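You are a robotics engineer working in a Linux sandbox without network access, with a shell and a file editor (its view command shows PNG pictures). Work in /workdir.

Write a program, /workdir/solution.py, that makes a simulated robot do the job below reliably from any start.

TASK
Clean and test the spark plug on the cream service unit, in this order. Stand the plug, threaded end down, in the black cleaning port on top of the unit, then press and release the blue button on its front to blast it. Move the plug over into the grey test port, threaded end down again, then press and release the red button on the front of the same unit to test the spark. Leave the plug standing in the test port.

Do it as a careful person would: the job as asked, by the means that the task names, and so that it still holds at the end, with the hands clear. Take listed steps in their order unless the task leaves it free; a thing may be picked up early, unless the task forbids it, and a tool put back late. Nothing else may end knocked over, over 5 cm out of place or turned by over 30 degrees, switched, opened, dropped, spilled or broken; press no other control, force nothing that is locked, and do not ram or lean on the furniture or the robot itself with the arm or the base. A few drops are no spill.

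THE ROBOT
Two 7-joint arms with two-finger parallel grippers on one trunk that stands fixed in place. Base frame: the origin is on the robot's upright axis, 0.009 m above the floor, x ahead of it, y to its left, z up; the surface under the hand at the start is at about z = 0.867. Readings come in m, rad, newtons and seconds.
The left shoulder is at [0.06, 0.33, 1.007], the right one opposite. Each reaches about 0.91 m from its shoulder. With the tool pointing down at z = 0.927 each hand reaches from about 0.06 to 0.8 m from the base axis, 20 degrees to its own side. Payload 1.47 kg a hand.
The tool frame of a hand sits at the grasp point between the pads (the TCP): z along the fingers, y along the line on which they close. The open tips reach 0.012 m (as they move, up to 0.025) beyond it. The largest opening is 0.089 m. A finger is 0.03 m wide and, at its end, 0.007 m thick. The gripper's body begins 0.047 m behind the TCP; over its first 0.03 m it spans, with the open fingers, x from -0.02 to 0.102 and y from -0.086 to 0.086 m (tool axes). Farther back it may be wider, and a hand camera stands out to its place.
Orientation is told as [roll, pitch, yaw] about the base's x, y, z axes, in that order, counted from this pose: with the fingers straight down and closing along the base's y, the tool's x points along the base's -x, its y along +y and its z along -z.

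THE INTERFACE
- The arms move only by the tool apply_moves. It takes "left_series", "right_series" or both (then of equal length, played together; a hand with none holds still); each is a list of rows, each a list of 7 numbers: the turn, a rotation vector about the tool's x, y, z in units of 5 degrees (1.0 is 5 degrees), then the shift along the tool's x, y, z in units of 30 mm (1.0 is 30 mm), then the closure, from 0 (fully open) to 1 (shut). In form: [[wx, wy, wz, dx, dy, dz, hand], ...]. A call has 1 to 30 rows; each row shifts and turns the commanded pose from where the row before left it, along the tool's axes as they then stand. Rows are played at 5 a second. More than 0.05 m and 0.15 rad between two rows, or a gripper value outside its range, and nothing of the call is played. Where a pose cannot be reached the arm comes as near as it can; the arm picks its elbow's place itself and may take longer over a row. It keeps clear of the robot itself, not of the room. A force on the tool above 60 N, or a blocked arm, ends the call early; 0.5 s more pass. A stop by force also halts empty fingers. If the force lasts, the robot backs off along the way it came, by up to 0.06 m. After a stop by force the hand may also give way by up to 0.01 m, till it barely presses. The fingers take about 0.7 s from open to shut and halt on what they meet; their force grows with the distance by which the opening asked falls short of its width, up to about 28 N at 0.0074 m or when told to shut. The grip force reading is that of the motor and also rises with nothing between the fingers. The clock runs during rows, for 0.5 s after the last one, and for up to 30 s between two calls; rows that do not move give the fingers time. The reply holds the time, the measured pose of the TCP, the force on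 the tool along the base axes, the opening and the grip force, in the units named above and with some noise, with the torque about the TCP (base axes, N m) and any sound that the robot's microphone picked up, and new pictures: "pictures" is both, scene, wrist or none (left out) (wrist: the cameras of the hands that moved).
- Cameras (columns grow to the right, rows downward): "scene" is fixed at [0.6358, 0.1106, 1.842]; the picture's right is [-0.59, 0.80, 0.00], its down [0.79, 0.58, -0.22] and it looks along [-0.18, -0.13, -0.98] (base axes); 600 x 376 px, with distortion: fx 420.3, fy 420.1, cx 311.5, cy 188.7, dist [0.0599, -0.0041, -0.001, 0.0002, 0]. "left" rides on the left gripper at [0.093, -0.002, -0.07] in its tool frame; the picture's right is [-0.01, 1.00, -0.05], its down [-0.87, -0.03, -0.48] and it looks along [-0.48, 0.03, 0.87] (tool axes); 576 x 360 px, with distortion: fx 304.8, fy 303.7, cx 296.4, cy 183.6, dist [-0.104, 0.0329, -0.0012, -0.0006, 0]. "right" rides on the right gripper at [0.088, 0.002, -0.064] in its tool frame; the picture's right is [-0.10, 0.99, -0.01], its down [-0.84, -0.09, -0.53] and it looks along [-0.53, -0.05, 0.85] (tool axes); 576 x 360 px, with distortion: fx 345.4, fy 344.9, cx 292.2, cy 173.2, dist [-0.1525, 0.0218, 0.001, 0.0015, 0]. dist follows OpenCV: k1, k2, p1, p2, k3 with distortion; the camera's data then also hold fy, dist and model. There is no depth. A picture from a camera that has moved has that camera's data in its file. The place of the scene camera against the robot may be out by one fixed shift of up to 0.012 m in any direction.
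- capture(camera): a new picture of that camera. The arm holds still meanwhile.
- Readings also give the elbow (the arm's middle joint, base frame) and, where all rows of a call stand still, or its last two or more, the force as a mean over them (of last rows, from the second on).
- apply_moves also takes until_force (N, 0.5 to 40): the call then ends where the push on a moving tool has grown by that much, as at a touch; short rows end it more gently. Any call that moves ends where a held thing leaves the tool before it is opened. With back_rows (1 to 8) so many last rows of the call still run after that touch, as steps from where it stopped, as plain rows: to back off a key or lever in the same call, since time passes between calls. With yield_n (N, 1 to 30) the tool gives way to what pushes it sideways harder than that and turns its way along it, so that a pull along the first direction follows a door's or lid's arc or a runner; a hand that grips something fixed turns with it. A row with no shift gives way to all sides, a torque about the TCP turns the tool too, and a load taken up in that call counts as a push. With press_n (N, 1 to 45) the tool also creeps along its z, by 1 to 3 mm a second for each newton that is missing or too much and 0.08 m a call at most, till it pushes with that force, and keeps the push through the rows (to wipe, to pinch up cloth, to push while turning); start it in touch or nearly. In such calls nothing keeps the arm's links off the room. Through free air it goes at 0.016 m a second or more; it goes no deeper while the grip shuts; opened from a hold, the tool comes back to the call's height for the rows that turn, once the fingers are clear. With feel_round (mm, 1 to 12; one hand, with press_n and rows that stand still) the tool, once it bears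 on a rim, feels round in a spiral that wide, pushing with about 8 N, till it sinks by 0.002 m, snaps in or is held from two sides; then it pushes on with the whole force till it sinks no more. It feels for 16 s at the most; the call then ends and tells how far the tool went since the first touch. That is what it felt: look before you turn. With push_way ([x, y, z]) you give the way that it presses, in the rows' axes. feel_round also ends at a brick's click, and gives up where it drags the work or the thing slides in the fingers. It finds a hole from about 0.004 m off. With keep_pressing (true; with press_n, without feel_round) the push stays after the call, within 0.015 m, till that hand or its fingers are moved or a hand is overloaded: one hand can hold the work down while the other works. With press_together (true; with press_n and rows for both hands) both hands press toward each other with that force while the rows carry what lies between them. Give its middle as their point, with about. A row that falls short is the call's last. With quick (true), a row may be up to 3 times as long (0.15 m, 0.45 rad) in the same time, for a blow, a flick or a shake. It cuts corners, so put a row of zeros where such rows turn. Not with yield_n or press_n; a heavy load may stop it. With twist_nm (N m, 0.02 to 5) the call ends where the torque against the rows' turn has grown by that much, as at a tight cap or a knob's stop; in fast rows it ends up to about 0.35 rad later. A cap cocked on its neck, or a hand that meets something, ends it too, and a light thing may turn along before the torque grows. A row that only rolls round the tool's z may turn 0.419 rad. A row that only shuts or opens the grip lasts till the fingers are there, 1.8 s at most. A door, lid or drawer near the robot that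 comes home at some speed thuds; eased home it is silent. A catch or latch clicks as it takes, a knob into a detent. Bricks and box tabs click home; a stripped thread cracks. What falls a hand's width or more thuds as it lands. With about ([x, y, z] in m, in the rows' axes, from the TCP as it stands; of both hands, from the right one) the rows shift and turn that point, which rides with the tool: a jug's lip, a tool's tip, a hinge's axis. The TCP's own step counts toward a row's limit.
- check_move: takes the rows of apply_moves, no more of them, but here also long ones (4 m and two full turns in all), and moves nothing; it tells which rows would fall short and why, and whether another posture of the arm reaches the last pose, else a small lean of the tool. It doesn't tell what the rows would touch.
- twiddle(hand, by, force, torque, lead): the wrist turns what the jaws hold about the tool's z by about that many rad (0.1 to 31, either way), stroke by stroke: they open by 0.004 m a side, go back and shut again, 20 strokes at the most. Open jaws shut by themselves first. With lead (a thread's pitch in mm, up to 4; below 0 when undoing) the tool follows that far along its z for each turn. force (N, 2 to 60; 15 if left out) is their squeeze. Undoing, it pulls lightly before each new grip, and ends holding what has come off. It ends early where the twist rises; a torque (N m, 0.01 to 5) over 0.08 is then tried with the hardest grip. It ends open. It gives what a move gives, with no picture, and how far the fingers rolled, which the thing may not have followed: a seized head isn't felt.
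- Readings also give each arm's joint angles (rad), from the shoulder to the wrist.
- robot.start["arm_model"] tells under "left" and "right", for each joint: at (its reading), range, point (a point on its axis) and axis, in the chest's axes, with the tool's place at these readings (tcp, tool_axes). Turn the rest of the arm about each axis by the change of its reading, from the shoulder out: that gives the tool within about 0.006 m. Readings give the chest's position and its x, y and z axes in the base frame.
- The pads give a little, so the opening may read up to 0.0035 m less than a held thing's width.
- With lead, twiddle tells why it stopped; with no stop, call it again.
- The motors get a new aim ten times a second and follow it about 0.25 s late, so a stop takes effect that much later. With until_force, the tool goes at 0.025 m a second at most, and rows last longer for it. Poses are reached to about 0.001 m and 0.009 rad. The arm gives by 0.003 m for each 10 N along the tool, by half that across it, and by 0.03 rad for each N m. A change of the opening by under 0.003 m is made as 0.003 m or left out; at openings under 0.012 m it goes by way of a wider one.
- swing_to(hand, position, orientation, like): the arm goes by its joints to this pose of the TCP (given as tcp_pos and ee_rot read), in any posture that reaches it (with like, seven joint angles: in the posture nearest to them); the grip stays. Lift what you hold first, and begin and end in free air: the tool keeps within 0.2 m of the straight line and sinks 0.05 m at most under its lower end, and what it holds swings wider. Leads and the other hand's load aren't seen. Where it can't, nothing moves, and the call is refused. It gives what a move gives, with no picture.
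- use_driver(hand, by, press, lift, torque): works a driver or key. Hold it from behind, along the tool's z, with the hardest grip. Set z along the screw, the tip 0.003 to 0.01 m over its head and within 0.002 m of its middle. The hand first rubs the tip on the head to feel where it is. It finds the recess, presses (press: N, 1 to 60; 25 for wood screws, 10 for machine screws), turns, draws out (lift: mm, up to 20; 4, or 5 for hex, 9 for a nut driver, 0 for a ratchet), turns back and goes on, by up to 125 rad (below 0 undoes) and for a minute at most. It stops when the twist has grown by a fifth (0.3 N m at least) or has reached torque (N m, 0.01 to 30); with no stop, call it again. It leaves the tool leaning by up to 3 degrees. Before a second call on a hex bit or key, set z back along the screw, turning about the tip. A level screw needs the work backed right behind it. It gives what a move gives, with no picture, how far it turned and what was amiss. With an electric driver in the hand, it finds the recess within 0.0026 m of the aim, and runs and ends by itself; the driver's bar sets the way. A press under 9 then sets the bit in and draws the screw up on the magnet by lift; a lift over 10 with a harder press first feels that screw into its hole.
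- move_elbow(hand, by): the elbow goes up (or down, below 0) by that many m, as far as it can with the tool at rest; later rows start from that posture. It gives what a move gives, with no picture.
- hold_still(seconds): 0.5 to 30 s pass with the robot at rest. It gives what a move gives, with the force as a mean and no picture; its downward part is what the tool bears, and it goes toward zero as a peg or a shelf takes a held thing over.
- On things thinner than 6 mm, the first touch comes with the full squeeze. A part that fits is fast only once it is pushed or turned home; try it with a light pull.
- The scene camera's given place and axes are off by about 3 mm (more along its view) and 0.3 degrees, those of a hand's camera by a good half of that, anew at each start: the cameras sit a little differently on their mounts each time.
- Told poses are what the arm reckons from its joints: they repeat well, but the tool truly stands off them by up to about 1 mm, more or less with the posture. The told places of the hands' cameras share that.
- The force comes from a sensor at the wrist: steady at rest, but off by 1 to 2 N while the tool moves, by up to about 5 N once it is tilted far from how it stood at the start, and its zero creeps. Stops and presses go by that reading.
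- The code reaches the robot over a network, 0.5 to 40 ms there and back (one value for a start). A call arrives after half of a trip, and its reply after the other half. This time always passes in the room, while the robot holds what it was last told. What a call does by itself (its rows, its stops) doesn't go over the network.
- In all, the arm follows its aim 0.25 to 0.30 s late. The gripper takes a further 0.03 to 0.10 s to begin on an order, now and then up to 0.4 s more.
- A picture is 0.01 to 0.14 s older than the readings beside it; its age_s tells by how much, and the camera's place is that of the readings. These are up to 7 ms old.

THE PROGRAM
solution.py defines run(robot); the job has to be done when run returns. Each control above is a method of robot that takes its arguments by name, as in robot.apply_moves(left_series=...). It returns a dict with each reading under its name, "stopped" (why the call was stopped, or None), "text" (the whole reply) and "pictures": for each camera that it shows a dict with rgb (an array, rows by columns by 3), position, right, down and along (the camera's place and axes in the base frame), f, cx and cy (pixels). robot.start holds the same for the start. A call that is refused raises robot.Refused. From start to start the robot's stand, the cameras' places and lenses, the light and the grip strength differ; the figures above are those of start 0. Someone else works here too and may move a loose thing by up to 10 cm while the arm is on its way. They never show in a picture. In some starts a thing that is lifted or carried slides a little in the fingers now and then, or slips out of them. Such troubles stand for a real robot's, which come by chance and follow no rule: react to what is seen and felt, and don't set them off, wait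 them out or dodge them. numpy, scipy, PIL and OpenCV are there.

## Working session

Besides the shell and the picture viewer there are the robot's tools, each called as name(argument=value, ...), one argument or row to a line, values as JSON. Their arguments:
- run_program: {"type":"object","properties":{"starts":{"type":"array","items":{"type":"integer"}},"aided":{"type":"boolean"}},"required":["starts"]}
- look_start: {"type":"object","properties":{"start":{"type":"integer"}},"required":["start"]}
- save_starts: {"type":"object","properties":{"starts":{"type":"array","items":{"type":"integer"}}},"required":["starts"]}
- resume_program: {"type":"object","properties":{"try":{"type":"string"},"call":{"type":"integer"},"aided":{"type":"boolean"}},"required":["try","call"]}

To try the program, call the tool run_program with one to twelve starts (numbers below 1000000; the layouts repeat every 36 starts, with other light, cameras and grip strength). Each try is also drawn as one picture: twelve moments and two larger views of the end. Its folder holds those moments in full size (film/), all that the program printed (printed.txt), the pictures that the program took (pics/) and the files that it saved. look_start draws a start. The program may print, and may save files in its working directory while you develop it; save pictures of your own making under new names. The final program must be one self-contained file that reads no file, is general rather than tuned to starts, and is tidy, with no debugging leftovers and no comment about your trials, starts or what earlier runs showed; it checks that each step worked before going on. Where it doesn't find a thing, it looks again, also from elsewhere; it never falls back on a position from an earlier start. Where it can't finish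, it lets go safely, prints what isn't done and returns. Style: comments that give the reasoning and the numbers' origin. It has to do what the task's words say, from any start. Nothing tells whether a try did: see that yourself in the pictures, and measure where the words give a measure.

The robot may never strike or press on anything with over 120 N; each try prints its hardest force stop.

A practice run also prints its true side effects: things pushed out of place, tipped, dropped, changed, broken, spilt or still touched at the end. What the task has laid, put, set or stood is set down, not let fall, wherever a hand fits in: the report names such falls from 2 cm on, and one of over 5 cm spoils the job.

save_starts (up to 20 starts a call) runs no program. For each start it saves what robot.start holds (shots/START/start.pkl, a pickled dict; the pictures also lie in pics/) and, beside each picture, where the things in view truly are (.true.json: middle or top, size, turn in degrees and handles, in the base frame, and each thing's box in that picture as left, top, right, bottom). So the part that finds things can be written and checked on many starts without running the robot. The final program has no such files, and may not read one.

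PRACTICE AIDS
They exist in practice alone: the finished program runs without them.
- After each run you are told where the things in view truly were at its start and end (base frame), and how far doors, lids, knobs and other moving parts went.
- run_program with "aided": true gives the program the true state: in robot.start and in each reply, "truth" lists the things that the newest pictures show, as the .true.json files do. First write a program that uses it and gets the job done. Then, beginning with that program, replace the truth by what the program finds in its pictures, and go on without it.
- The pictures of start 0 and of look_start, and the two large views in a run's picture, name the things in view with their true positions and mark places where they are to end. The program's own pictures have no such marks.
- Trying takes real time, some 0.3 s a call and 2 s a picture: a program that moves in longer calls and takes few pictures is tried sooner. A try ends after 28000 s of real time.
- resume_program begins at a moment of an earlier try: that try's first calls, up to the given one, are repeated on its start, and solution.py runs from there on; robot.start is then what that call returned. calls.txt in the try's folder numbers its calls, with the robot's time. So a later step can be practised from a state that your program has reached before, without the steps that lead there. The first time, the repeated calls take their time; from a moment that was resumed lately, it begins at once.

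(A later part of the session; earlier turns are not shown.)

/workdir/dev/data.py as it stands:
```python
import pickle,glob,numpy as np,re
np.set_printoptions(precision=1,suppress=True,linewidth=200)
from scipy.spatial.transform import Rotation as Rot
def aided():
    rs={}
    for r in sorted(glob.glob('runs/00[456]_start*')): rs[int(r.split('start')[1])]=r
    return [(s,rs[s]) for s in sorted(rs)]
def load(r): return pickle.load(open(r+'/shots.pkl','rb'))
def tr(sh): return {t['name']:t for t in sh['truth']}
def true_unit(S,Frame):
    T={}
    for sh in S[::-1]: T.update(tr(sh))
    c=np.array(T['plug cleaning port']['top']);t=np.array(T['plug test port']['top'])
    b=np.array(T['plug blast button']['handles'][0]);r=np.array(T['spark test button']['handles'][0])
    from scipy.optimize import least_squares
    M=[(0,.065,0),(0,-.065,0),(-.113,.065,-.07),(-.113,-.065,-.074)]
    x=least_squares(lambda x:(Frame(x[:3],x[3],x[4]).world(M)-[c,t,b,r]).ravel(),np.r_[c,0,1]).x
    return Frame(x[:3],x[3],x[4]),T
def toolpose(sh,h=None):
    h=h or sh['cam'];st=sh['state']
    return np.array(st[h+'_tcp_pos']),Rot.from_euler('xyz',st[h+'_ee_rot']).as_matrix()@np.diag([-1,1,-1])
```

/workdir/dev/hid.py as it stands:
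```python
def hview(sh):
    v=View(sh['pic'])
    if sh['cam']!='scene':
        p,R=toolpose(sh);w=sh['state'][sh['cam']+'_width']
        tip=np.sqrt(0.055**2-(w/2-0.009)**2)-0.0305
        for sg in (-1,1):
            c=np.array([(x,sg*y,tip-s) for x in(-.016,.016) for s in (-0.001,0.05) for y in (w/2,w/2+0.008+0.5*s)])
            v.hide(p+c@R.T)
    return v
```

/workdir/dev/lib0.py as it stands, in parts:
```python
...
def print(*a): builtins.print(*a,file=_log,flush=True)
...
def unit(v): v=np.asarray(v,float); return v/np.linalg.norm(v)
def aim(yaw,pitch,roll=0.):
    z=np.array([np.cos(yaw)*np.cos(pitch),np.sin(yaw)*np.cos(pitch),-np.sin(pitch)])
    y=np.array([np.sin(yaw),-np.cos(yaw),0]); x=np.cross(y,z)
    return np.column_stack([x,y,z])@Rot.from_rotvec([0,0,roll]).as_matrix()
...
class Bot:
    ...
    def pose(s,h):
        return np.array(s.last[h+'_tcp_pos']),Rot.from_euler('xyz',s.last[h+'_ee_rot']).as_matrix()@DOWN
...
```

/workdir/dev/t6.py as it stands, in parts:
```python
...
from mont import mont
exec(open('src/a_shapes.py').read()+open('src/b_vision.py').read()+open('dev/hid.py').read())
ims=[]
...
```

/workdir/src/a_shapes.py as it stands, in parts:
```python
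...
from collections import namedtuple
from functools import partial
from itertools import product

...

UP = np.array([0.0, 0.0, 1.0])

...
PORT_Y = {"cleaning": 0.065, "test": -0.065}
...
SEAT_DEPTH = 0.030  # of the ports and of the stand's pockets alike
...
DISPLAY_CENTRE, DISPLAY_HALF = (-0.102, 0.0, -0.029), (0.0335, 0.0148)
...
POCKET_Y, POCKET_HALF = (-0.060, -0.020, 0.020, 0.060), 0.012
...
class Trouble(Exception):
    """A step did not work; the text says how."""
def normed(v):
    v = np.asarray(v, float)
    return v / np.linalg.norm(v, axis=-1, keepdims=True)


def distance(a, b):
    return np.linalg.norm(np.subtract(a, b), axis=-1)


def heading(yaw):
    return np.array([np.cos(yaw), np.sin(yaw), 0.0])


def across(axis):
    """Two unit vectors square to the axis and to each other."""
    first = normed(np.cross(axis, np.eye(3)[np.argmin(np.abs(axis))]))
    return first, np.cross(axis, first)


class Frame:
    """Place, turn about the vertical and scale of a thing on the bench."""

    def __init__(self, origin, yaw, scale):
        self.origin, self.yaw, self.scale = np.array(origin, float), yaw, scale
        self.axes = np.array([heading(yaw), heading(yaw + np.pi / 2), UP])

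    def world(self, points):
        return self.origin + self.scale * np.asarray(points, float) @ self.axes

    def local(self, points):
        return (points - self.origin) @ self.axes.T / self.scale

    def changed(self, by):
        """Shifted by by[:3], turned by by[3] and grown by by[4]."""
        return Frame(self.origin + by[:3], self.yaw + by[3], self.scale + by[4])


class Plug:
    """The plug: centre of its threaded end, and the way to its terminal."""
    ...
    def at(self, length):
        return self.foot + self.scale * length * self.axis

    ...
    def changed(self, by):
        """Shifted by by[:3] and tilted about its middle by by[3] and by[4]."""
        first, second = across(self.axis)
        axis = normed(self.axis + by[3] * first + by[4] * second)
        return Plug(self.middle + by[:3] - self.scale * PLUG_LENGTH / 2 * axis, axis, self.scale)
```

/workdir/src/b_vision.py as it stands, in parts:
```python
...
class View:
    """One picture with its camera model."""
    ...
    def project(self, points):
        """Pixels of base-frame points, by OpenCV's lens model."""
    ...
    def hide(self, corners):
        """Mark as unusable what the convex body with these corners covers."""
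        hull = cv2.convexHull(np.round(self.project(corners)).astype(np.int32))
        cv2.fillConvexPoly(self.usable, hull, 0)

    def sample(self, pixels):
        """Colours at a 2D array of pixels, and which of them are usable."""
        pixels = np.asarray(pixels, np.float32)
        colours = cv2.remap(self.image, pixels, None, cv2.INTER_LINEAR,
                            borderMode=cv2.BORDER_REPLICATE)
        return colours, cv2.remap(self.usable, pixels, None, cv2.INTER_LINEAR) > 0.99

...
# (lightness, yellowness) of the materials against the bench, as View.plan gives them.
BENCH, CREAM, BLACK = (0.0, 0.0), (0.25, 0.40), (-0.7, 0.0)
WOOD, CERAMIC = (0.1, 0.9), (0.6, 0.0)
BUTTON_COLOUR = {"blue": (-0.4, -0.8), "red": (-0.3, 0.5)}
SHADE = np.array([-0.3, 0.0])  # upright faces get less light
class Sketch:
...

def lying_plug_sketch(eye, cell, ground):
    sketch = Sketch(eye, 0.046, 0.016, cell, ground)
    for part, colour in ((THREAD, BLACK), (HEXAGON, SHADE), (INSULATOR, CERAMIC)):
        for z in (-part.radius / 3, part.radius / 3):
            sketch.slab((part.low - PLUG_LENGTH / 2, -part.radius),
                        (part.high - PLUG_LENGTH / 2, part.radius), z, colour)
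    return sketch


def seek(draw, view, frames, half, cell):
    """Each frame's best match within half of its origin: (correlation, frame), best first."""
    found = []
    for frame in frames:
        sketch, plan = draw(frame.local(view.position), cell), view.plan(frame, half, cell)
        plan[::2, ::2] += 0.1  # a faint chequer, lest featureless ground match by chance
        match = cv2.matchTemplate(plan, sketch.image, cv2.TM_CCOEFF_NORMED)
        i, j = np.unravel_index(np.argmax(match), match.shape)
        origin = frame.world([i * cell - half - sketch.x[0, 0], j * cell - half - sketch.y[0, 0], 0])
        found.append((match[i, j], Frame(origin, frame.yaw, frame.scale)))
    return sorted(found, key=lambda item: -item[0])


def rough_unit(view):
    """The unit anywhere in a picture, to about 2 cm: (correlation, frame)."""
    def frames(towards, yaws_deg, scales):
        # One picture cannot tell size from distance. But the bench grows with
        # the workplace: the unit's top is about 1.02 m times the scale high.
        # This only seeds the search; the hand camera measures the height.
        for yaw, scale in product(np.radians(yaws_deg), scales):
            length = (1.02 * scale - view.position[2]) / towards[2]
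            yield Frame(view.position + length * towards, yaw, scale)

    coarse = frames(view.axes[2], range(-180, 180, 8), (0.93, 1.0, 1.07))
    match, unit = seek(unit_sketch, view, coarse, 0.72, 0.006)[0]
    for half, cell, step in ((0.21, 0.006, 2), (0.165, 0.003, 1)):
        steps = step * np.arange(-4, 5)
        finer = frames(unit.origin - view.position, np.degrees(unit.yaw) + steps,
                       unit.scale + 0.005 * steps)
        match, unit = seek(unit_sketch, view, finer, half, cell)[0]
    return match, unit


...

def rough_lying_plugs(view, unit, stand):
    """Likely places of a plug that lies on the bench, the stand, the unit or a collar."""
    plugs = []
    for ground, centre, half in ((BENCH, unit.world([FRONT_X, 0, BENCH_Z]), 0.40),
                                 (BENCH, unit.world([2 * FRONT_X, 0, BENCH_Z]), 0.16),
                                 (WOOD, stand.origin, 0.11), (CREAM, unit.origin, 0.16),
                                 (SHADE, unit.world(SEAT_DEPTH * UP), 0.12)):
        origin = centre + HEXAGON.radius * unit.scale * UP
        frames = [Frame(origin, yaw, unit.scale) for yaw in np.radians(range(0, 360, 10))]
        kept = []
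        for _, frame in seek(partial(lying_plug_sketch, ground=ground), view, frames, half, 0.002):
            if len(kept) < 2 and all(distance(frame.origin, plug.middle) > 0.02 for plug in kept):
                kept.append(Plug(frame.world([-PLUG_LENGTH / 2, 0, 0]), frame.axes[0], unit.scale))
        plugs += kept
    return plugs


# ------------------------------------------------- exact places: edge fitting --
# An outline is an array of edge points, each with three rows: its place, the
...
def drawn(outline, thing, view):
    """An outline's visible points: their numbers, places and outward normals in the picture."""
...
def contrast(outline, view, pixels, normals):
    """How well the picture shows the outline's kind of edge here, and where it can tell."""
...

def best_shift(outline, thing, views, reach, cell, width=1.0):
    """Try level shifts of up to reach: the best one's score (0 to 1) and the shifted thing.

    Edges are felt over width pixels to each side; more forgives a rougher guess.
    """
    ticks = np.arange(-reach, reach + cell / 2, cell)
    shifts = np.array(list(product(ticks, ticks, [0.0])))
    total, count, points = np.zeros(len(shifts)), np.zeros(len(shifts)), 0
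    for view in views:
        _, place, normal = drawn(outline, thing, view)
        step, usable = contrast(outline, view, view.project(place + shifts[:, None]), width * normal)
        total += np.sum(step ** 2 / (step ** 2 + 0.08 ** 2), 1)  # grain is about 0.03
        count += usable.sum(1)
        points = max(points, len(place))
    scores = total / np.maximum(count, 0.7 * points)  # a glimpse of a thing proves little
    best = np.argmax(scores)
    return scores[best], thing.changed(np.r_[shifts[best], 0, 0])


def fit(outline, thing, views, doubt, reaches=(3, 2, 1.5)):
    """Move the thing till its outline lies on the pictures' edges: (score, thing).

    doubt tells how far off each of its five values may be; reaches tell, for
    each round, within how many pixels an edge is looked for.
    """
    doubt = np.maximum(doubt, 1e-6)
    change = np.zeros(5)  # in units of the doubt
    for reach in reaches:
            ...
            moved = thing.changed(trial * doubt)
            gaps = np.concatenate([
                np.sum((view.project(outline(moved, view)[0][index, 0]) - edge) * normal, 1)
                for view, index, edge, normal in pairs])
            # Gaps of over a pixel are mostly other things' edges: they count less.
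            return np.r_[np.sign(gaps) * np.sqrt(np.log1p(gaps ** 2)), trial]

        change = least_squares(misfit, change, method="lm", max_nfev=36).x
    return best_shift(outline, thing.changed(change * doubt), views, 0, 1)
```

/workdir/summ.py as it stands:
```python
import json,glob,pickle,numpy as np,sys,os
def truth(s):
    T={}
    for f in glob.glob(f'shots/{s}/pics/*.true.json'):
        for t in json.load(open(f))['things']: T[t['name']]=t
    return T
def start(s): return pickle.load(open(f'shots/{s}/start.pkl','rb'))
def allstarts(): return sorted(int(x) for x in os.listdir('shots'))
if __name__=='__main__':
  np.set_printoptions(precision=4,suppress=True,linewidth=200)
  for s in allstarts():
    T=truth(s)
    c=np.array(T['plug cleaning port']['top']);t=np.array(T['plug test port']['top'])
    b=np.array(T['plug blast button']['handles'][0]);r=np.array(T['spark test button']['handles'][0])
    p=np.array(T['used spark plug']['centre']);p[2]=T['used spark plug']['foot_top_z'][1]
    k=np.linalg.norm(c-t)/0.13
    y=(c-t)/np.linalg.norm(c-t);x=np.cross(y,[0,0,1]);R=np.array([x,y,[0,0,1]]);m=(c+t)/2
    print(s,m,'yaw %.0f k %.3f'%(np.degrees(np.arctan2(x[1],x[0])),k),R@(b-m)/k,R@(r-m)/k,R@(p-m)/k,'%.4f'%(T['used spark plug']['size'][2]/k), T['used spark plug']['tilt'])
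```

```bash
cd /workdir && python3 - <<'E'
b=open('src/b_vision.py').read()
i=b.index("def lying_plug_sketch");j=b.index("def seek")
b=b[:i]+b[j:]
i=b.index("def rough_lying_plugs");j=b.index("# ------------------------------------------------- exact")
b=b[:i]+b[j:]
b=b.replace("WOOD, CERAMIC = (0.1, 0.9), (0.6, 0.0)\n","").replace("BENCH, CREAM, BLACK = (0.0, 0.0), (0.25, 0.40), (-0.7, 0.0)","BENCH, CREAM, BLACK, WOOD = (0.0, 0.0), (0.25, 0.40), (-0.7, 0.0), (0.1, 0.9)")
i=b.index("def best_shift");j=b.index("def fit(")
b=b[:i]+'''def scores(outline, thing, views, shifts, width=1.0):
    """How much of the outline the pictures show (0 to 1), for each shift of the thing.

    Edges are felt over width pixels to each side; more forgives a rougher guess.
    """
    total, count, points = np.zeros(len(shifts)), np.zeros(len(shifts)), 0
    for view in views:
        _, place, normal = drawn(outline, thing, view)
        pixels = view.project(place + shifts[:, None])
        step, usable = contrast(outline, view, pixels, width * normal)
        total += np.sum(step ** 2 / (step ** 2 + 0.08 ** 2), 1)  # grain is about 0.03
        count += usable.sum(1)
        points = max(points, len(place))
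    return total / np.maximum(count, 0.7 * points)  # a glimpse of a thing proves little


def best_shift(outline, thing, views, shifts, width=1.0):
    """The best of these shifts: (score, shifted thing)."""
    score = scores(outline, thing, views, shifts, width)
    return score.max(), thing.changed(np.r_[shifts[np.argmax(score)], 0, 0])


'''+b[j:]
b=b.replace("thing.changed(change * doubt), views, 0, 1)","thing.changed(change * doubt), views, np.zeros((1, 3)))")
b+='''

# ----------------------------------------------------------- finding the plug --
def seated_plug(views, seat, scale):
    """The plug as it would stand in this seat: (score, plug)."""
    play = np.arange(-0.004, 0.0041, 0.0005)  # 2.5 mm in the seat, and the seat's own error
    _, plug = best_shift(plug_outline, Plug(seat, UP, scale), views, lattice(play, play, [0]))
    return fit(plug_outline, plug, views, [0.002, 0.002, 0.001, 0.1, 0.1], (3, 2))


def refitted_plug(views, plug):
    """A plug known to about 5 mm, in pictures from nearby: (score, plug)."""
    ticks = np.arange(-0.005, 0.0051, 0.0005)
    sideways = across(normed(plug.middle - views[-1].position))
    _, plug = best_shift(plug_outline, plug, views[-1:], lattice(ticks, ticks) @ sideways, 1.5)
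    return fit(plug_outline, plug, views, [0.002, 0.002, 0.002, 0.1, 0.1], (5, 3, 2))


def held_plug(view, pose, expected):
    """The plug between the fingers, where it may have slid or turned: (score, plug)."""
    closing = pose.axes[:, 1]
    pivot = expected.foot + (pose.position - expected.foot) @ expected.axis * expected.axis
    # Sideways it cannot slide: what shows there is the error of the camera's place.
    tried = lattice(np.arange(-0.016, 0.0061, 0.001), np.arange(-0.004, 0.0041, 0.0004))
    found = []
    for turn in np.radians(range(-30, 31, 2)):
        turning = Rotation.from_rotvec(turn * closing)
        plug = Plug(pivot + turning.apply(expected.foot - pivot), turning.apply(expected.axis),
                    expected.scale)
        shifts = tried @ [plug.axis, closing]
        # Seen almost end-on a slide and a turn look alike, so small changes are preferred.
        score = scores(plug_outline, plug, [view], shifts, 1.5) - 0.2 * abs(turn) - 5 * abs(tried[:, 0])
        found.append((score.max(), plug.changed(np.r_[shifts[np.argmax(score)], 0, 0])))
    return fit(plug_outline, best(found)[1], [view], [0.0005, 0.0005, 0.0005, 0.01, 0.01], (3, 2))


def loose_plug(views, unit):
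    return 0, None


def display_text(view, unit):
    """The display's inside, straightened out, as a grey picture with 0.5 mm cells."""
    y, z = np.meshgrid(*(np.arange(-0.8 * half, 0.8 * half, 0.0005) for half in DISPLAY_HALF))
    colours, _ = view.sample(view.project(unit.world(np.dstack([0 * y, y, z]) + DISPLAY_CENTRE)))
    return colours.mean(-1)


def likeness(text, other):
    """Correlation of two pictures of the display that may be shifted by 2 mm."""
    return cv2.matchTemplate(text, other[4:-4, 4:-4], cv2.TM_CCOEFF_NORMED).max()
'''
b=b.replace("""    return sorted(found, key=lambda item: -item[0])""","    return best(found)").replace('''"""Each frame's best match within half of its origin: (correlation, frame), best first."""''','''"""The best match within half of any frame's origin: (correlation, frame)."""''').replace("cell)[0]\n","cell)\n").replace("0.72, 0.006)[0]","0.72, 0.006)")
open('src/b_vision.py','w').write(b)
a=open('src/a_shapes.py').read()
a=a.replace("from functools import partial\n","")
a=a.replace('''class Frame:''','''def lattice(*ticks):
    """All combinations of the ticks, one in each row."""
    return np.stack(np.meshgrid(*ticks, indexing="ij"), -1).reshape(-1, len(ticks)).astype(float)


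def best(rated):
    """The (score, thing) pair with the highest score."""
    return max(rated, key=lambda pair: pair[0])


class Frame:''')
a+='''

class Pose:
    """Place of a hand's TCP; the columns of axes are the tool's x, y and z."""

    def __init__(self, position, axes):
        self.position, self.axes = np.array(position, float), axes

    def world(self, points):
        return self.position + np.asarray(points, float) @ self.axes.T

    def moved(self, by):
        return Pose(self.position + by, self.axes)

    def back(self, length):
        """Drawn back along the fingers."""
        return self.moved(-length * self.axes[:, 2])

    def taking(self, plug):
        """The plug in the tool's axes."""
        return Plug((plug.foot - self.position) @ self.axes, plug.axis @ self.axes, plug.scale)

    def carrying(self, held):
        """The other way round: a plug given in the tool's axes, in the base frame."""
        return Plug(self.world(held.foot), self.axes @ held.axis, held.scale)
'''
open('src/a_shapes.py','w').write(a)
E
cat > dev/t7.py <<'E'
import sys,time,os;sys.path.insert(0,'dev')
from data import *
exec(open('src/a_shapes.py').read()+open('src/b_vision.py').read()+open('dev/hid.py').read())
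C=pickle.load(open('dev/frames.pkl','rb'));rng=np.random.default_rng(0)
for s,r in aided():
    S=load(r);t=time.time()
    u,st=[Frame(*x) for x in C[s]]
    seats=[st.world([0,y,-SEAT_DEPTH]) for y in POCKET_Y]+[u.world([0,y,0]) for y in PORT_Y.values()]
    o=f'{s}'
    for i,sh in enumerate(S):
        if sh['tag']=='pre' and sh['cam']==S[1]['cam'] and S[i+5]['state'][sh['cam']+'_width']>0.005:
            c=np.array(tr(sh)['used spark plug']['centre']);seat=min(seats,key=lambda x:distance(x[:2],c[:2]));V=[hview(x) for x in S[i:i+2]]
            _,p=refitted_plug(V[:1],Plug(seat,UP,u.scale));q,p=refitted_plug(V,p)
            h=Pose(*toolpose(S[i+3])).taking(p);P=Pose(*toolpose(S[i+5]));v=View(S[i+5]['pic'])
            for sl,tu in ((0,0),(rng.uniform(0,.008),rng.uniform(-.25,.25))):
                h0=Plug(h.foot*[1,0,1]+sl*h.axis,h.axis*[1,0,1],h.scale);Rr=Rotation.from_rotvec([0,tu,0]);pv=h0.foot-(h0.foot@h0.axis)*h0.axis
                h0=Plug(pv+Rr.apply(h0.foot-pv),Rr.apply(h0.axis),h.scale)
                q,g=held_plug(v,P,P.carrying(h0));d=g.at(.019)-P.carrying(h).at(.019);y=P.axes[:,1]
                o+=f' {q:.2f} {np.array([d@np.cross(UP,y),d@y,d[2]])*1000}'
        if sh['tag']=='pressed' and sh['cam']==S[1]['cam']:
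            D=[display_text(View(x['pic']),u) for x in S[i-2:i+1]];o+=' <%.2f %.2f>'%(likeness(D[1],D[0]),likeness(D[1],D[2]))
    print(o)
E
python3 dev/t7.py
```

```text
0 0.57 [0.1 0.2 0.8] 0.56 [0.8 0.2 2.8] <0.96 0.76> 0.58 [ 1.1 -0.3  0.9] 0.60 [ 0.6 -0.3  2.3] <0.95 0.29>
1 0.62 [-1.9 -0.2 -0.2] 0.66 [-3.8 -0.1 -0.6] <0.66 0.59> 0.65 [-4.7  0.2 -2. ] 0.65 [-4.5  0.2 -1.3] <0.88 0.24>
2 0.60 [-0.2 -0.9  0.1] 0.58 [ 3.8 -0.6  4.4] <0.89 0.74> 0.56 [ 0.2 -0.1 -0.1] 0.55 [-0.2 -0.1  0.5] <0.86 0.23>
3 0.52 [ 0.2 -1.2 -0.1] 0.52 [ 0.1 -1.   0.9] <0.96 0.75>
4 0.52 [ 0.3  0.1 -2.1] 0.50 [ 4.8 -1.1  6.1] <0.96 0.72> 0.46 [ 0.4 -0.4 -2. ] 0.49 [ 7.6 -1.6  7.6] <0.95 0.41>
5 0.59 [-3.5 -0.7 -1.8] 0.59 [-3.8 -0.7 -1.5] <0.78 0.76> 0.57 [ 1.5 -1.6 -0.9] 0.61 [-0.8 -1.6 -1.7] <0.88 0.25>
6 0.53 [ 0.1 -0.5  0.8] 0.55 [ 1.9 -0.1  1.4] <0.96 0.78> 0.55 [ 0.2  0.3 -0.3] 0.52 [-2.9  0.1 -2.2] <0.96 0.25>
7 0.60 [-0.2  1.1 -1. ] 0.47 [8.6 1.8 9.7] <0.94 0.71> 0.60 [ 0.3 -0.2 -1. ] 0.56 [ 4.2 -0.8  4.4] <0.97 0.23>
8 0.50 [-0.  -0.2  1. ] 0.50 [-2.3 -0.2 -0.4] <0.87 0.71> 0.51 [ 0.4 -0.8 -0.2] 0.51 [ 0.1 -0.6  0.7]
9 0.59 [-0.2 -0.1 -0. ] 0.58 [-1.   0.1  0.1] <0.95 0.69> 0.61 [ 0.2 -1.1 -0.1] 0.58 [ 4.7 -1.4  6.9] <0.93 0.34>
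10 0.61 [ 1.9 -0.7  1.9] 0.61 [ 1.8 -0.8  2.2] <0.57 0.43> 0.62 [-0.   0.4 -1.1] 0.62 [-4.2  0.6 -4.1] <0.42 0.17>
11 0.58 [0.1 0.2 0.9] 0.58 [0.  0.2 0.7] <0.89 0.80> 0.64 [-0.1 -0.  -1. ] 0.65 [-0.5  0.1 -0.9] <0.87 0.23>
12 0.43 [0.3 1.2 0.8] 0.44 [0.6 1.3 1.6] <0.93 0.82> 0.50 [ 0.2  0.3 -0. ] 0.48 [0.5 0.1 1.5] <0.97 0.51>
13
14 0.60 [ 0.3 -0.4  1.8] 0.58 [-4.4 -0.5  0.1] <0.62 0.69> 0.62 [ 0.  -0.2 -2.2] 0.63 [-11.6  -0.4  -3.9]
15 0.55 [ 0.2 -0.2 -0.1] 0.61 [-9.  -0.4 -2.5] <0.97 0.76> 0.60 [ 1.3 -0.9  0.8] 0.58 [ 4.9 -1.1  3.5] <0.97 0.40>
16 0.51 [-0.2  0.9  0.8] 0.48 [-9.7  0.6 -3.2] <0.94 0.76> 0.57 [-0.2  0.7 -0.9] 0.57 [-3.9  1.  -2.4] <0.97 0.28>
17 0.49 [-4.7 -1.   0. ] 0.50 [ 1.7 -0.7  2.6] <0.92 0.73> 0.49 [-3.2 -0.9  0.1] 0.48 [ 0.6 -0.9  2.4] <0.95 0.45>
18 0.50 [ 0.2  2.8 -0.1] 0.49 [5.2 4.  6.9] <0.97 0.71> 0.51 [-3.   2.4 -2. ] 0.52 [-3.   2.5 -1. ] <0.97 0.24>
19 0.52 [ 0.1 -0.1  0.7] 0.51 [ 0.1 -0.2  1.7] <0.58 0.62> 0.59 [ 0.3  1.6 -1.2] 0.58 [0.2 1.5 0.3] <0.64 0.23>
20 0.56 [-0.4  0.6 -1. ] 0.57 [-4.8  1.1 -3.5] <0.81 0.75> 0.58 [ 0.1  0.5 -0.9] 0.56 [0.4 0.8 2.7] <0.77 0.35>
21
22 0.56 [1.3 0.2 0.1] 0.55 [ 0.4  0.2 -0.3] <0.95 0.81> 0.60 [0.3 1.2 1.7] 0.60 [0.3 1.2 1.8] <0.94 0.35>
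23 0.58 [-0.  -1.6 -0.2] 0.54 [ 2.7 -1.9  2.1] <0.97 0.70> 0.54 [-4.1 -0.4 -2. ] 0.51 [ 0.4 -0.6  1.1] <0.96 0.34>
```

```bash
cd /workdir && python3 - <<'E'
b=open('src/b_vision.py').read()
i=b.index("        # Seen almost end-on");j=b.index("def loose_plug")
b=b[:i]+'''        # Seen almost end-on, a turn is hard to tell from a slide: it has to show clearly.
        doubt = 0.06 * (turn != 0) + 0.05 * abs(turn) + 3 * abs(tried[:, 0])
        score = scores(plug_outline, plug, [view], shifts, 1.5) - doubt
        found.append((score.max(), plug.changed(np.r_[shifts[np.argmax(score)], 0, 0])))
    return best(found)


'''+b[j:]
b=b.replace("np.arange(-0.004, 0.0041, 0.0004))\n    found","np.arange(-0.004, 0.0041, 0.00025))\n    found").replace("np.arange(-0.016, 0.0061, 0.001)","np.arange(-0.016, 0.0061, 0.0005)")
b=b.replace("np.arange(-0.8 * half, 0.8 * half, 0.0005) for half in DISPLAY_HALF","np.arange(0.005 - half, half - 0.005, 0.0005) for half in DISPLAY_HALF")
open('src/b_vision.py','w').write(b)
E
python3 dev/t7.py | awk 'NR%2==0' &
cat > /workdir/src/c_arm.py <<'E'


# ---------------------------------------------------------------------- arms --
FULL_OPENING, PAD_HALF_WIDTH, FINGER_END = 0.089, 0.015, 0.007
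# The hand behind its fingers in tool axes, measured in the other hand's
# pictures: body and flange, camera, and the block opposite the camera.
HAND_BOXES = (((-0.038, -0.056, -0.26), (0.038, 0.056, -0.07)),
              ((0.0, -0.022, -0.10), (0.112, 0.022, -0.05)),
              ((-0.060, -0.030, -0.125), (0.0, 0.030, -0.08)))


def tip_reach(opening):
    """How far the fingertips lie beyond the TCP: they swing on links of 0.055 m."""
    return np.sqrt(0.055 ** 2 - (opening / 2 - 0.009) ** 2) - 0.0305


def finger_points(opening, side):
    """Points all over one finger, which thickens by half the way from its tip."""
    x, share, way = lattice(np.linspace(-1, 1, 5) * PAD_HALF_WIDTH, (0, 0.5, 1),
                            np.arange(0, 0.061, 0.005)).T
    return np.column_stack([x, side * (opening / 2 + share * (FINGER_END + way / 2)),
                            tip_reach(opening) - way])


@cache
def hand_points(opening):
    """Points all over the hand, in tool axes."""
    spread = 0.054 + 0.4 * opening
    knuckles = ((-0.025, -spread, -0.07), (0.025, spread, -0.033))
    boxes = [lattice(*(np.linspace(a, b, int((b - a) / 0.02) + 2) for a, b in zip(low, high)))
             for low, high in HAND_BOXES + (knuckles,)]
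    return np.concatenate(boxes + [finger_points(opening, side) for side in (-1, 1)])


def pointing(yaw, pitch, roll=0.0):
    """Tool axes with the fingers pitch below level; at no roll the camera is on top."""
    z = np.cos(pitch) * heading(yaw) - np.sin(pitch) * UP
    y = heading(yaw - np.pi / 2)
    return Rotation.from_rotvec(roll * z).as_matrix() @ np.column_stack([np.cross(y, z), y, z])


class Arm:
    """One arm: its kinematics, its moves, its gripper and its camera."""

    def __init__(self, robot, side):
        self.robot, self.side = robot, side
        self.readings, self.sounds = dict(robot.start), ""
        self.aim, self.closure = self.pose, 0.0
        model = robot.start["arm_model"][side]
        chest = Pose(robot.start["chest position"], np.array(robot.start["chest axes"]).T)
        self.model_angles, self.limits = np.array(model["at"]), np.array(model["range"]).T
        self.pivots, self.hinges = chest.world(model["point"]), normed(model["axis"] @ chest.axes.T)
        self.model_tool = Pose(chest.world(model["tcp"]), chest.axes @ np.array(model["tool_axes"]).T)
        self.shoulder = self.pivots[0]
        view = self.look()
        self.camera_place = (view.position - self.aim.position) @ self.aim.axes
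        self.camera_tilt = np.arccos(view.axes[2] @ self.aim.axes[:, 2])

    def reading(self, name):
        return np.array(self.readings[f"{self.side}_{name}"], float)

    @property
    def pose(self):
        turn = Rotation.from_euler("xyz", self.reading("ee_rot")).as_matrix()
        return Pose(self.reading("tcp_pos"), turn @ FINGERS_DOWN)

    @property
    def gripping(self):
        """Whether the shut fingers have something between them (the terminal is 5.6 mm)."""
        return self.closure == 1 and self.reading("width") > 0.003

    def bearing(self, point):
        return np.arctan2(point[1] - self.shoulder[1], point[0] - self.shoulder[0])

    def chain(self, angles):
        """The tool's pose and the joints' pivots and hinges at these joint angles."""
        link, pivots, hinges = Pose(np.zeros(3), np.eye(3)), [], []
        turns = Rotation.from_rotvec(self.hinges * (angles - self.model_angles)[:, None])
        for pivot, hinge, turn in zip(self.pivots, self.hinges, turns.as_matrix()):
            pivots.append(link.world(pivot))
            hinges.append(link.axes @ hinge)
            link = Pose(link.world(pivot - turn @ pivot), link.axes @ turn)
        tool = Pose(link.world(self.model_tool.position), link.axes @ self.model_tool.axes)
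        return tool, np.array(pivots), np.array(hinges)

    def posture(self, pose):
        """Joint angles that reach the pose with the elbow up, or None."""
        # By the arm model, the wrist lies 0.247 m behind the TCP and 0.076 m
        # beside the tool's axis, and 0.649 m at most from the shoulder.
        x, y, z = (pose.back(0.247).position - self.shoulder) @ pose.axes
        if np.hypot(np.hypot(x, y) - 0.076, z) > 0.649:
            return None
        swivel = self.bearing(pose.position) * np.sign(self.hinges[0, 2])
        seeds = [np.array([swivel, 0.3, 0, 1.5, 0, 0.3, roll]) for roll in np.arange(-2.8, 3, 0.7)]
        _, angles = best((np.sum(self.chain(seed)[0].axes * pose.axes), seed) for seed in seeds)
        for _ in range(150):  # damped least squares; 0.3 m weighs turns against shifts
            tool, pivots, hinges = self.chain(angles)
            miss = np.r_[pose.position - tool.position,
                         0.3 * Rotation.from_matrix(pose.axes @ tool.axes.T).as_rotvec()]
            if np.linalg.norm(miss) < 2e-4:
                return angles
            rates = np.vstack([np.cross(hinges, tool.position - pivots).T, 0.3 * hinges.T])
            damping = (1e-5 + 0.1 * miss @ miss) * np.eye(6)
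            angles = np.clip(angles + rates.T @ np.linalg.solve(rates @ rates.T + damping, miss),
                             self.limits[0] + 0.1, self.limits[1] - 0.1)
        return None

    def note(self, reply, goal):
        """Take in a reply; tell whether the call got to its goal."""
        self.readings.update(reply)
        self.sounds += str(reply.get("heard", ""))
        arrived = goal is not None and not reply["stopped"] and "out of reach" not in reply["text"]
        # Rows add to the commanded pose, which a stop resets to where the tool is.
        self.aim = goal if arrived else self.pose
        return arrived

    def play(self, rows, goal, **options):
        series = [[*map(float, row), self.closure] for row in rows]
        return self.note(self.robot.apply_moves(**{f"{self.side}_series": series}, **options), goal)

    def glide(self, pose, step, **options):
        """Go in a straight line, step m a row; tell whether the hand got there."""
        start, shift = self.aim, pose.position - self.aim.position
        turn = Rotation.from_matrix(start.axes.T @ pose.axes).as_rotvec()
        count = int(max(np.linalg.norm(shift) / step, np.linalg.norm(turn) / 0.12)) + 1
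        poses = [Pose(start.position + share * shift,
                      start.axes @ Rotation.from_rotvec(share * turn).as_matrix())
                 for share in np.linspace(0, 1, count + 1)]
        rows = [np.r_[np.degrees(turn) / 5, shift @ at.axes / 0.03] / count for at in poses[:-1]]
        return all(self.play(rows[first:first + 30], poses[min(first + 30, count)], **options)
                   for first in range(0, count, 30))

    def move(self, pose, step=0.03):
        """Go in a straight line through free air."""
        if not self.glide(pose, step):
            raise Trouble(f"a move ended early: {self.readings['stopped'] or 'out of reach'}")

    def touch(self, pose, force, step):
        """Go towards the pose till something pushes back; tell whether it did."""
        if self.glide(pose, step, until_force=force):
            return False
        if "force" not in (self.readings["stopped"] or ""):
            raise Trouble(f"a move ended early: {self.readings['stopped'] or 'out of reach'}")
        return True

    def feel_round(self, width_mm):
        """Slide what is held about on a rim till it sinks in."""
        self.play(np.zeros((3, 6)), None, press_n=5, feel_round=width_mm,
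                  push_way=(-UP @ self.aim.axes).tolist())

    def swing(self, pose):
        """Go by the joints through free air, which also puts the posture in order."""
        posture = self.posture(pose)
        if posture is None:
            raise Trouble("a pose is out of reach")
        angles = Rotation.from_matrix(pose.axes @ FINGERS_DOWN).as_euler("xyz")
        try:
            reply = self.robot.swing_to(hand=self.side, position=pose.position.tolist(),
                                        orientation=angles.tolist(), like=posture.tolist())
        except self.robot.Refused:
            self.move(pose)
            return
        if not self.note(reply, pose):
            raise Trouble(f"a swing ended early: {reply['stopped']}")

    def open_to(self, opening):
        closure = 1 - opening / FULL_OPENING
        if closure != self.closure:
            self.closure = closure
            self.play(np.zeros((2, 6)), self.aim)

    def look(self, hide_fingers=True):
        view = View(self.robot.capture(camera=self.side)["pictures"][self.side])
        for side in (-1, 1) if hide_fingers else ():
            view.hide(self.pose.world(finger_points(self.reading("width"), side)))
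        return view

    def looking_at(self, point, away, dip_deg, turn_deg=0):
        """The pose in which the camera has the point in its middle, away m off."""
        yaw, dip = self.bearing(point) + np.radians(turn_deg), np.radians(dip_deg)
        axes = pointing(yaw, dip - self.camera_tilt)
        return Pose(point - away * pointing(yaw, dip)[:, 2] - axes @ self.camera_place, axes)
E
sed -i 's/^UP = np.array(\[0.0, 0.0, 1.0\])/&\nFINGERS_DOWN = np.diag([-1.0, 1.0, -1.0])  # the tool axes at roll, pitch and yaw 0/; s/^from itertools/from functools import cache\n&/' /workdir/src/a_shapes.py; wait; python3 - <<'E'
import sys;sys.path.insert(0,'/workdir')
from summ import *
np.set_printoptions(precision=3,suppress=True)
for h in('left','right'):
    m=start(0)['arm_model'][h];print(np.c_[m['point'],m['axis']])
print(sys.version)
for s in allstarts():
    S=start(s);print(s,np.array(S['left_tcp_pos']),np.array(S['right_tcp_pos']),np.abs([S['left_ee_rot'],S['right_ee_rot']]).max().round(2),S['chest position'][2],end='; ')
E
```

```text
1 0.65 [0.  0.5 0.5] 0.58 [-3.7  0.3  0.1] <0.68 0.59> 0.60 [ 0.   0.7 -0.5] 0.56 [-4.6  0.7 -2.4] <0.88 0.18>
3 0.55 [ 0.  -1.5  0. ] 0.46 [-0.1 -1.3  0.9] <0.95 0.70>
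5 0.63 [ 0.  -0.8  1. ] 0.61 [-1.8 -0.8 -1.1] <0.71 0.71> 0.65 [-0.  -1.7 -2.5] 0.59 [ 4.8 -1.5  4.1] <0.86 0.22>
7 0.62 [-0.   0.8 -1. ] 0.58 [9.5 1.5 5.4] <0.95 0.70> 0.60 [ 0.  -0.6  0. ] 0.58 [ 3.2 -1.2  3.5] <0.97 0.20>
9 0.64 [ 0.  -0.5 -0.5] 0.61 [-4.8 -0.5 -2.1] <0.95 0.70> 0.66 [-0.  -1.3 -0. ] 0.59 [ 4.9 -1.3  6.7] <0.93 0.28>
11 0.58 [0.  0.6 1. ] 0.57 [-3.4  0.6 -0.6] <0.89 0.78> 0.64 [-0.   0.6 -1. ] 0.56 [-4.1  0.5 -1.7] <0.86 0.20>
13
15 0.62 [0.  0.4 0.5] 0.58 [-7.9  0.4 -2.1] <0.97 0.71> 0.63 [ 0.  -0.7  0.5] 0.64 [ 5.5 -0.7  5.9] <0.96 0.23>
17 0.52 [ 0.  -1.1  1. ] 0.52 [ 1.7 -1.1  2.8] <0.90 0.68> 0.49 [ 0.  -1.3  1.5] 0.46 [ 3.5 -1.5  4.5] <0.95 0.48>
19 0.57 [-0.  -0.2  1. ] 0.49 [-3.3 -0.3 -0.4] <0.59 0.59> 0.65 [-0.   1.3 -0.5] 0.55 [ 0.5  1.3 -0. ] <0.61 0.20>
21
23 0.60 [-0.  -1.3 -0.5] 0.54 [ 5.6 -1.1  5.1] <0.97 0.70> 0.54 [0.  0.1 0.5] 0.50 [4.1 0.3 6.1] <0.94 0.24>
[[ 0.06   0.33   0.     0.     0.    -1.   ]
 [ 0.06   0.33   0.     0.812  0.583  0.   ]
 [ 0.004  0.407  0.277  0.19  -0.265 -0.946]
 [ 0.045  0.379  0.293  0.595  0.797 -0.104]
 [ 0.279  0.233  0.511 -0.749  0.502 -0.433]
 [ 0.279  0.233  0.511  0.557  0.831  0.001]
 [ 0.342  0.191  0.414  0.001 -0.001  1.   ]]
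[[ 0.06  -0.33   0.     0.     0.     1.   ]
 [ 0.06  -0.33   0.    -0.643  0.766  0.   ]
 [ 0.003 -0.378  0.283 -0.194 -0.163  0.968]
 [ 0.04  -0.343  0.297 -0.687  0.727 -0.015]
 [ 0.255 -0.136  0.482  0.683  0.653  0.327]
 [ 0.255 -0.136  0.482 -0.691  0.723  0.001]
 [ 0.31  -0.083  0.385  0.     0.001 -1.   ]]
3.13.15 (main, Aug  5 2026, 12:25:43) [GCC 15.3.0]
0 [0.342 0.191 1.271] [ 0.31  -0.083  1.242] 0.0 1.007; 1 [0.339 0.197 1.236] [ 0.377 -0.103  1.236] 0.0 1.0071; 2 [0.33  0.212 1.188] [ 0.378 -0.102  1.183] 0.0 1.007; 3 [0.359 0.155 1.201] [ 0.377 -0.108  1.214] 0.0 1.0071; 4 [0.357 0.16  1.224] [ 0.371 -0.127  1.162] 0.0 1.007; 5 [0.252 0.197 1.324] [ 0.317 -0.048  1.293] 0.0 1.007; 6 [0.333 0.205 1.221] [ 0.301 -0.11   1.254] 0.0 1.0069; 7 [0.311 0.074 1.267] [ 0.346 -0.182  1.241] 0.0 1.0069; 8 [0.345 0.184 1.268] [ 0.367 -0.137  1.237] 0.0 1.0069; 9 [ 0.317 -0.046  1.269] [ 0.223 -0.23   1.346] 0.0 1.007; 10 [0.252 0.198 1.333] [ 0.32  -0.015  1.254] 0.0 1.007; 11 [0.373 0.116 1.198] [ 0.299 -0.114  1.271] 0.0 1.0071; 12 [0.372 0.122 1.184] [ 0.356 -0.162  1.192] 0.0 1.007; 13 [0.347 0.182 1.241] [ 0.317 -0.046  1.272] 0.0 1.007; 14 [0.295 0.125 1.28 ] [ 0.309 -0.085  1.28 ] 0.0 1.007; 15 [0.326 0.217 1.241] [ 0.315 -0.059  1.264] 0.0 1.007; 16 [0.302 0.106 1.256] [ 0.334 -0.205  1.162] 0.0 1.007; 17 [0.35  0.176 1.205] [ 0.295 -0.124  1.272] 0.0 1.0071; 18 [0.344 0.187 1.239] [ 0.367 -0.136  1.244] 0.0 1.0069; 19 [0.253 0.197 1.313] [ 0.314 -0.062  1.251] 0.0 1.0071; 20 [0.305 0.101 1.249] [ 0.295 -0.127  1.288] 0.0 1.0069; 21 [0.343 0.189 1.252] [ 0.302 -0.107  1.265] 0.0 1.007; 22 [0.288 0.141 1.289] [ 0.362 -0.149  1.214] 0.0 1.0072; 23 [0.361 0.151 1.181] [ 0.363 -0.147  1.225] 0.0 1.007; 
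```

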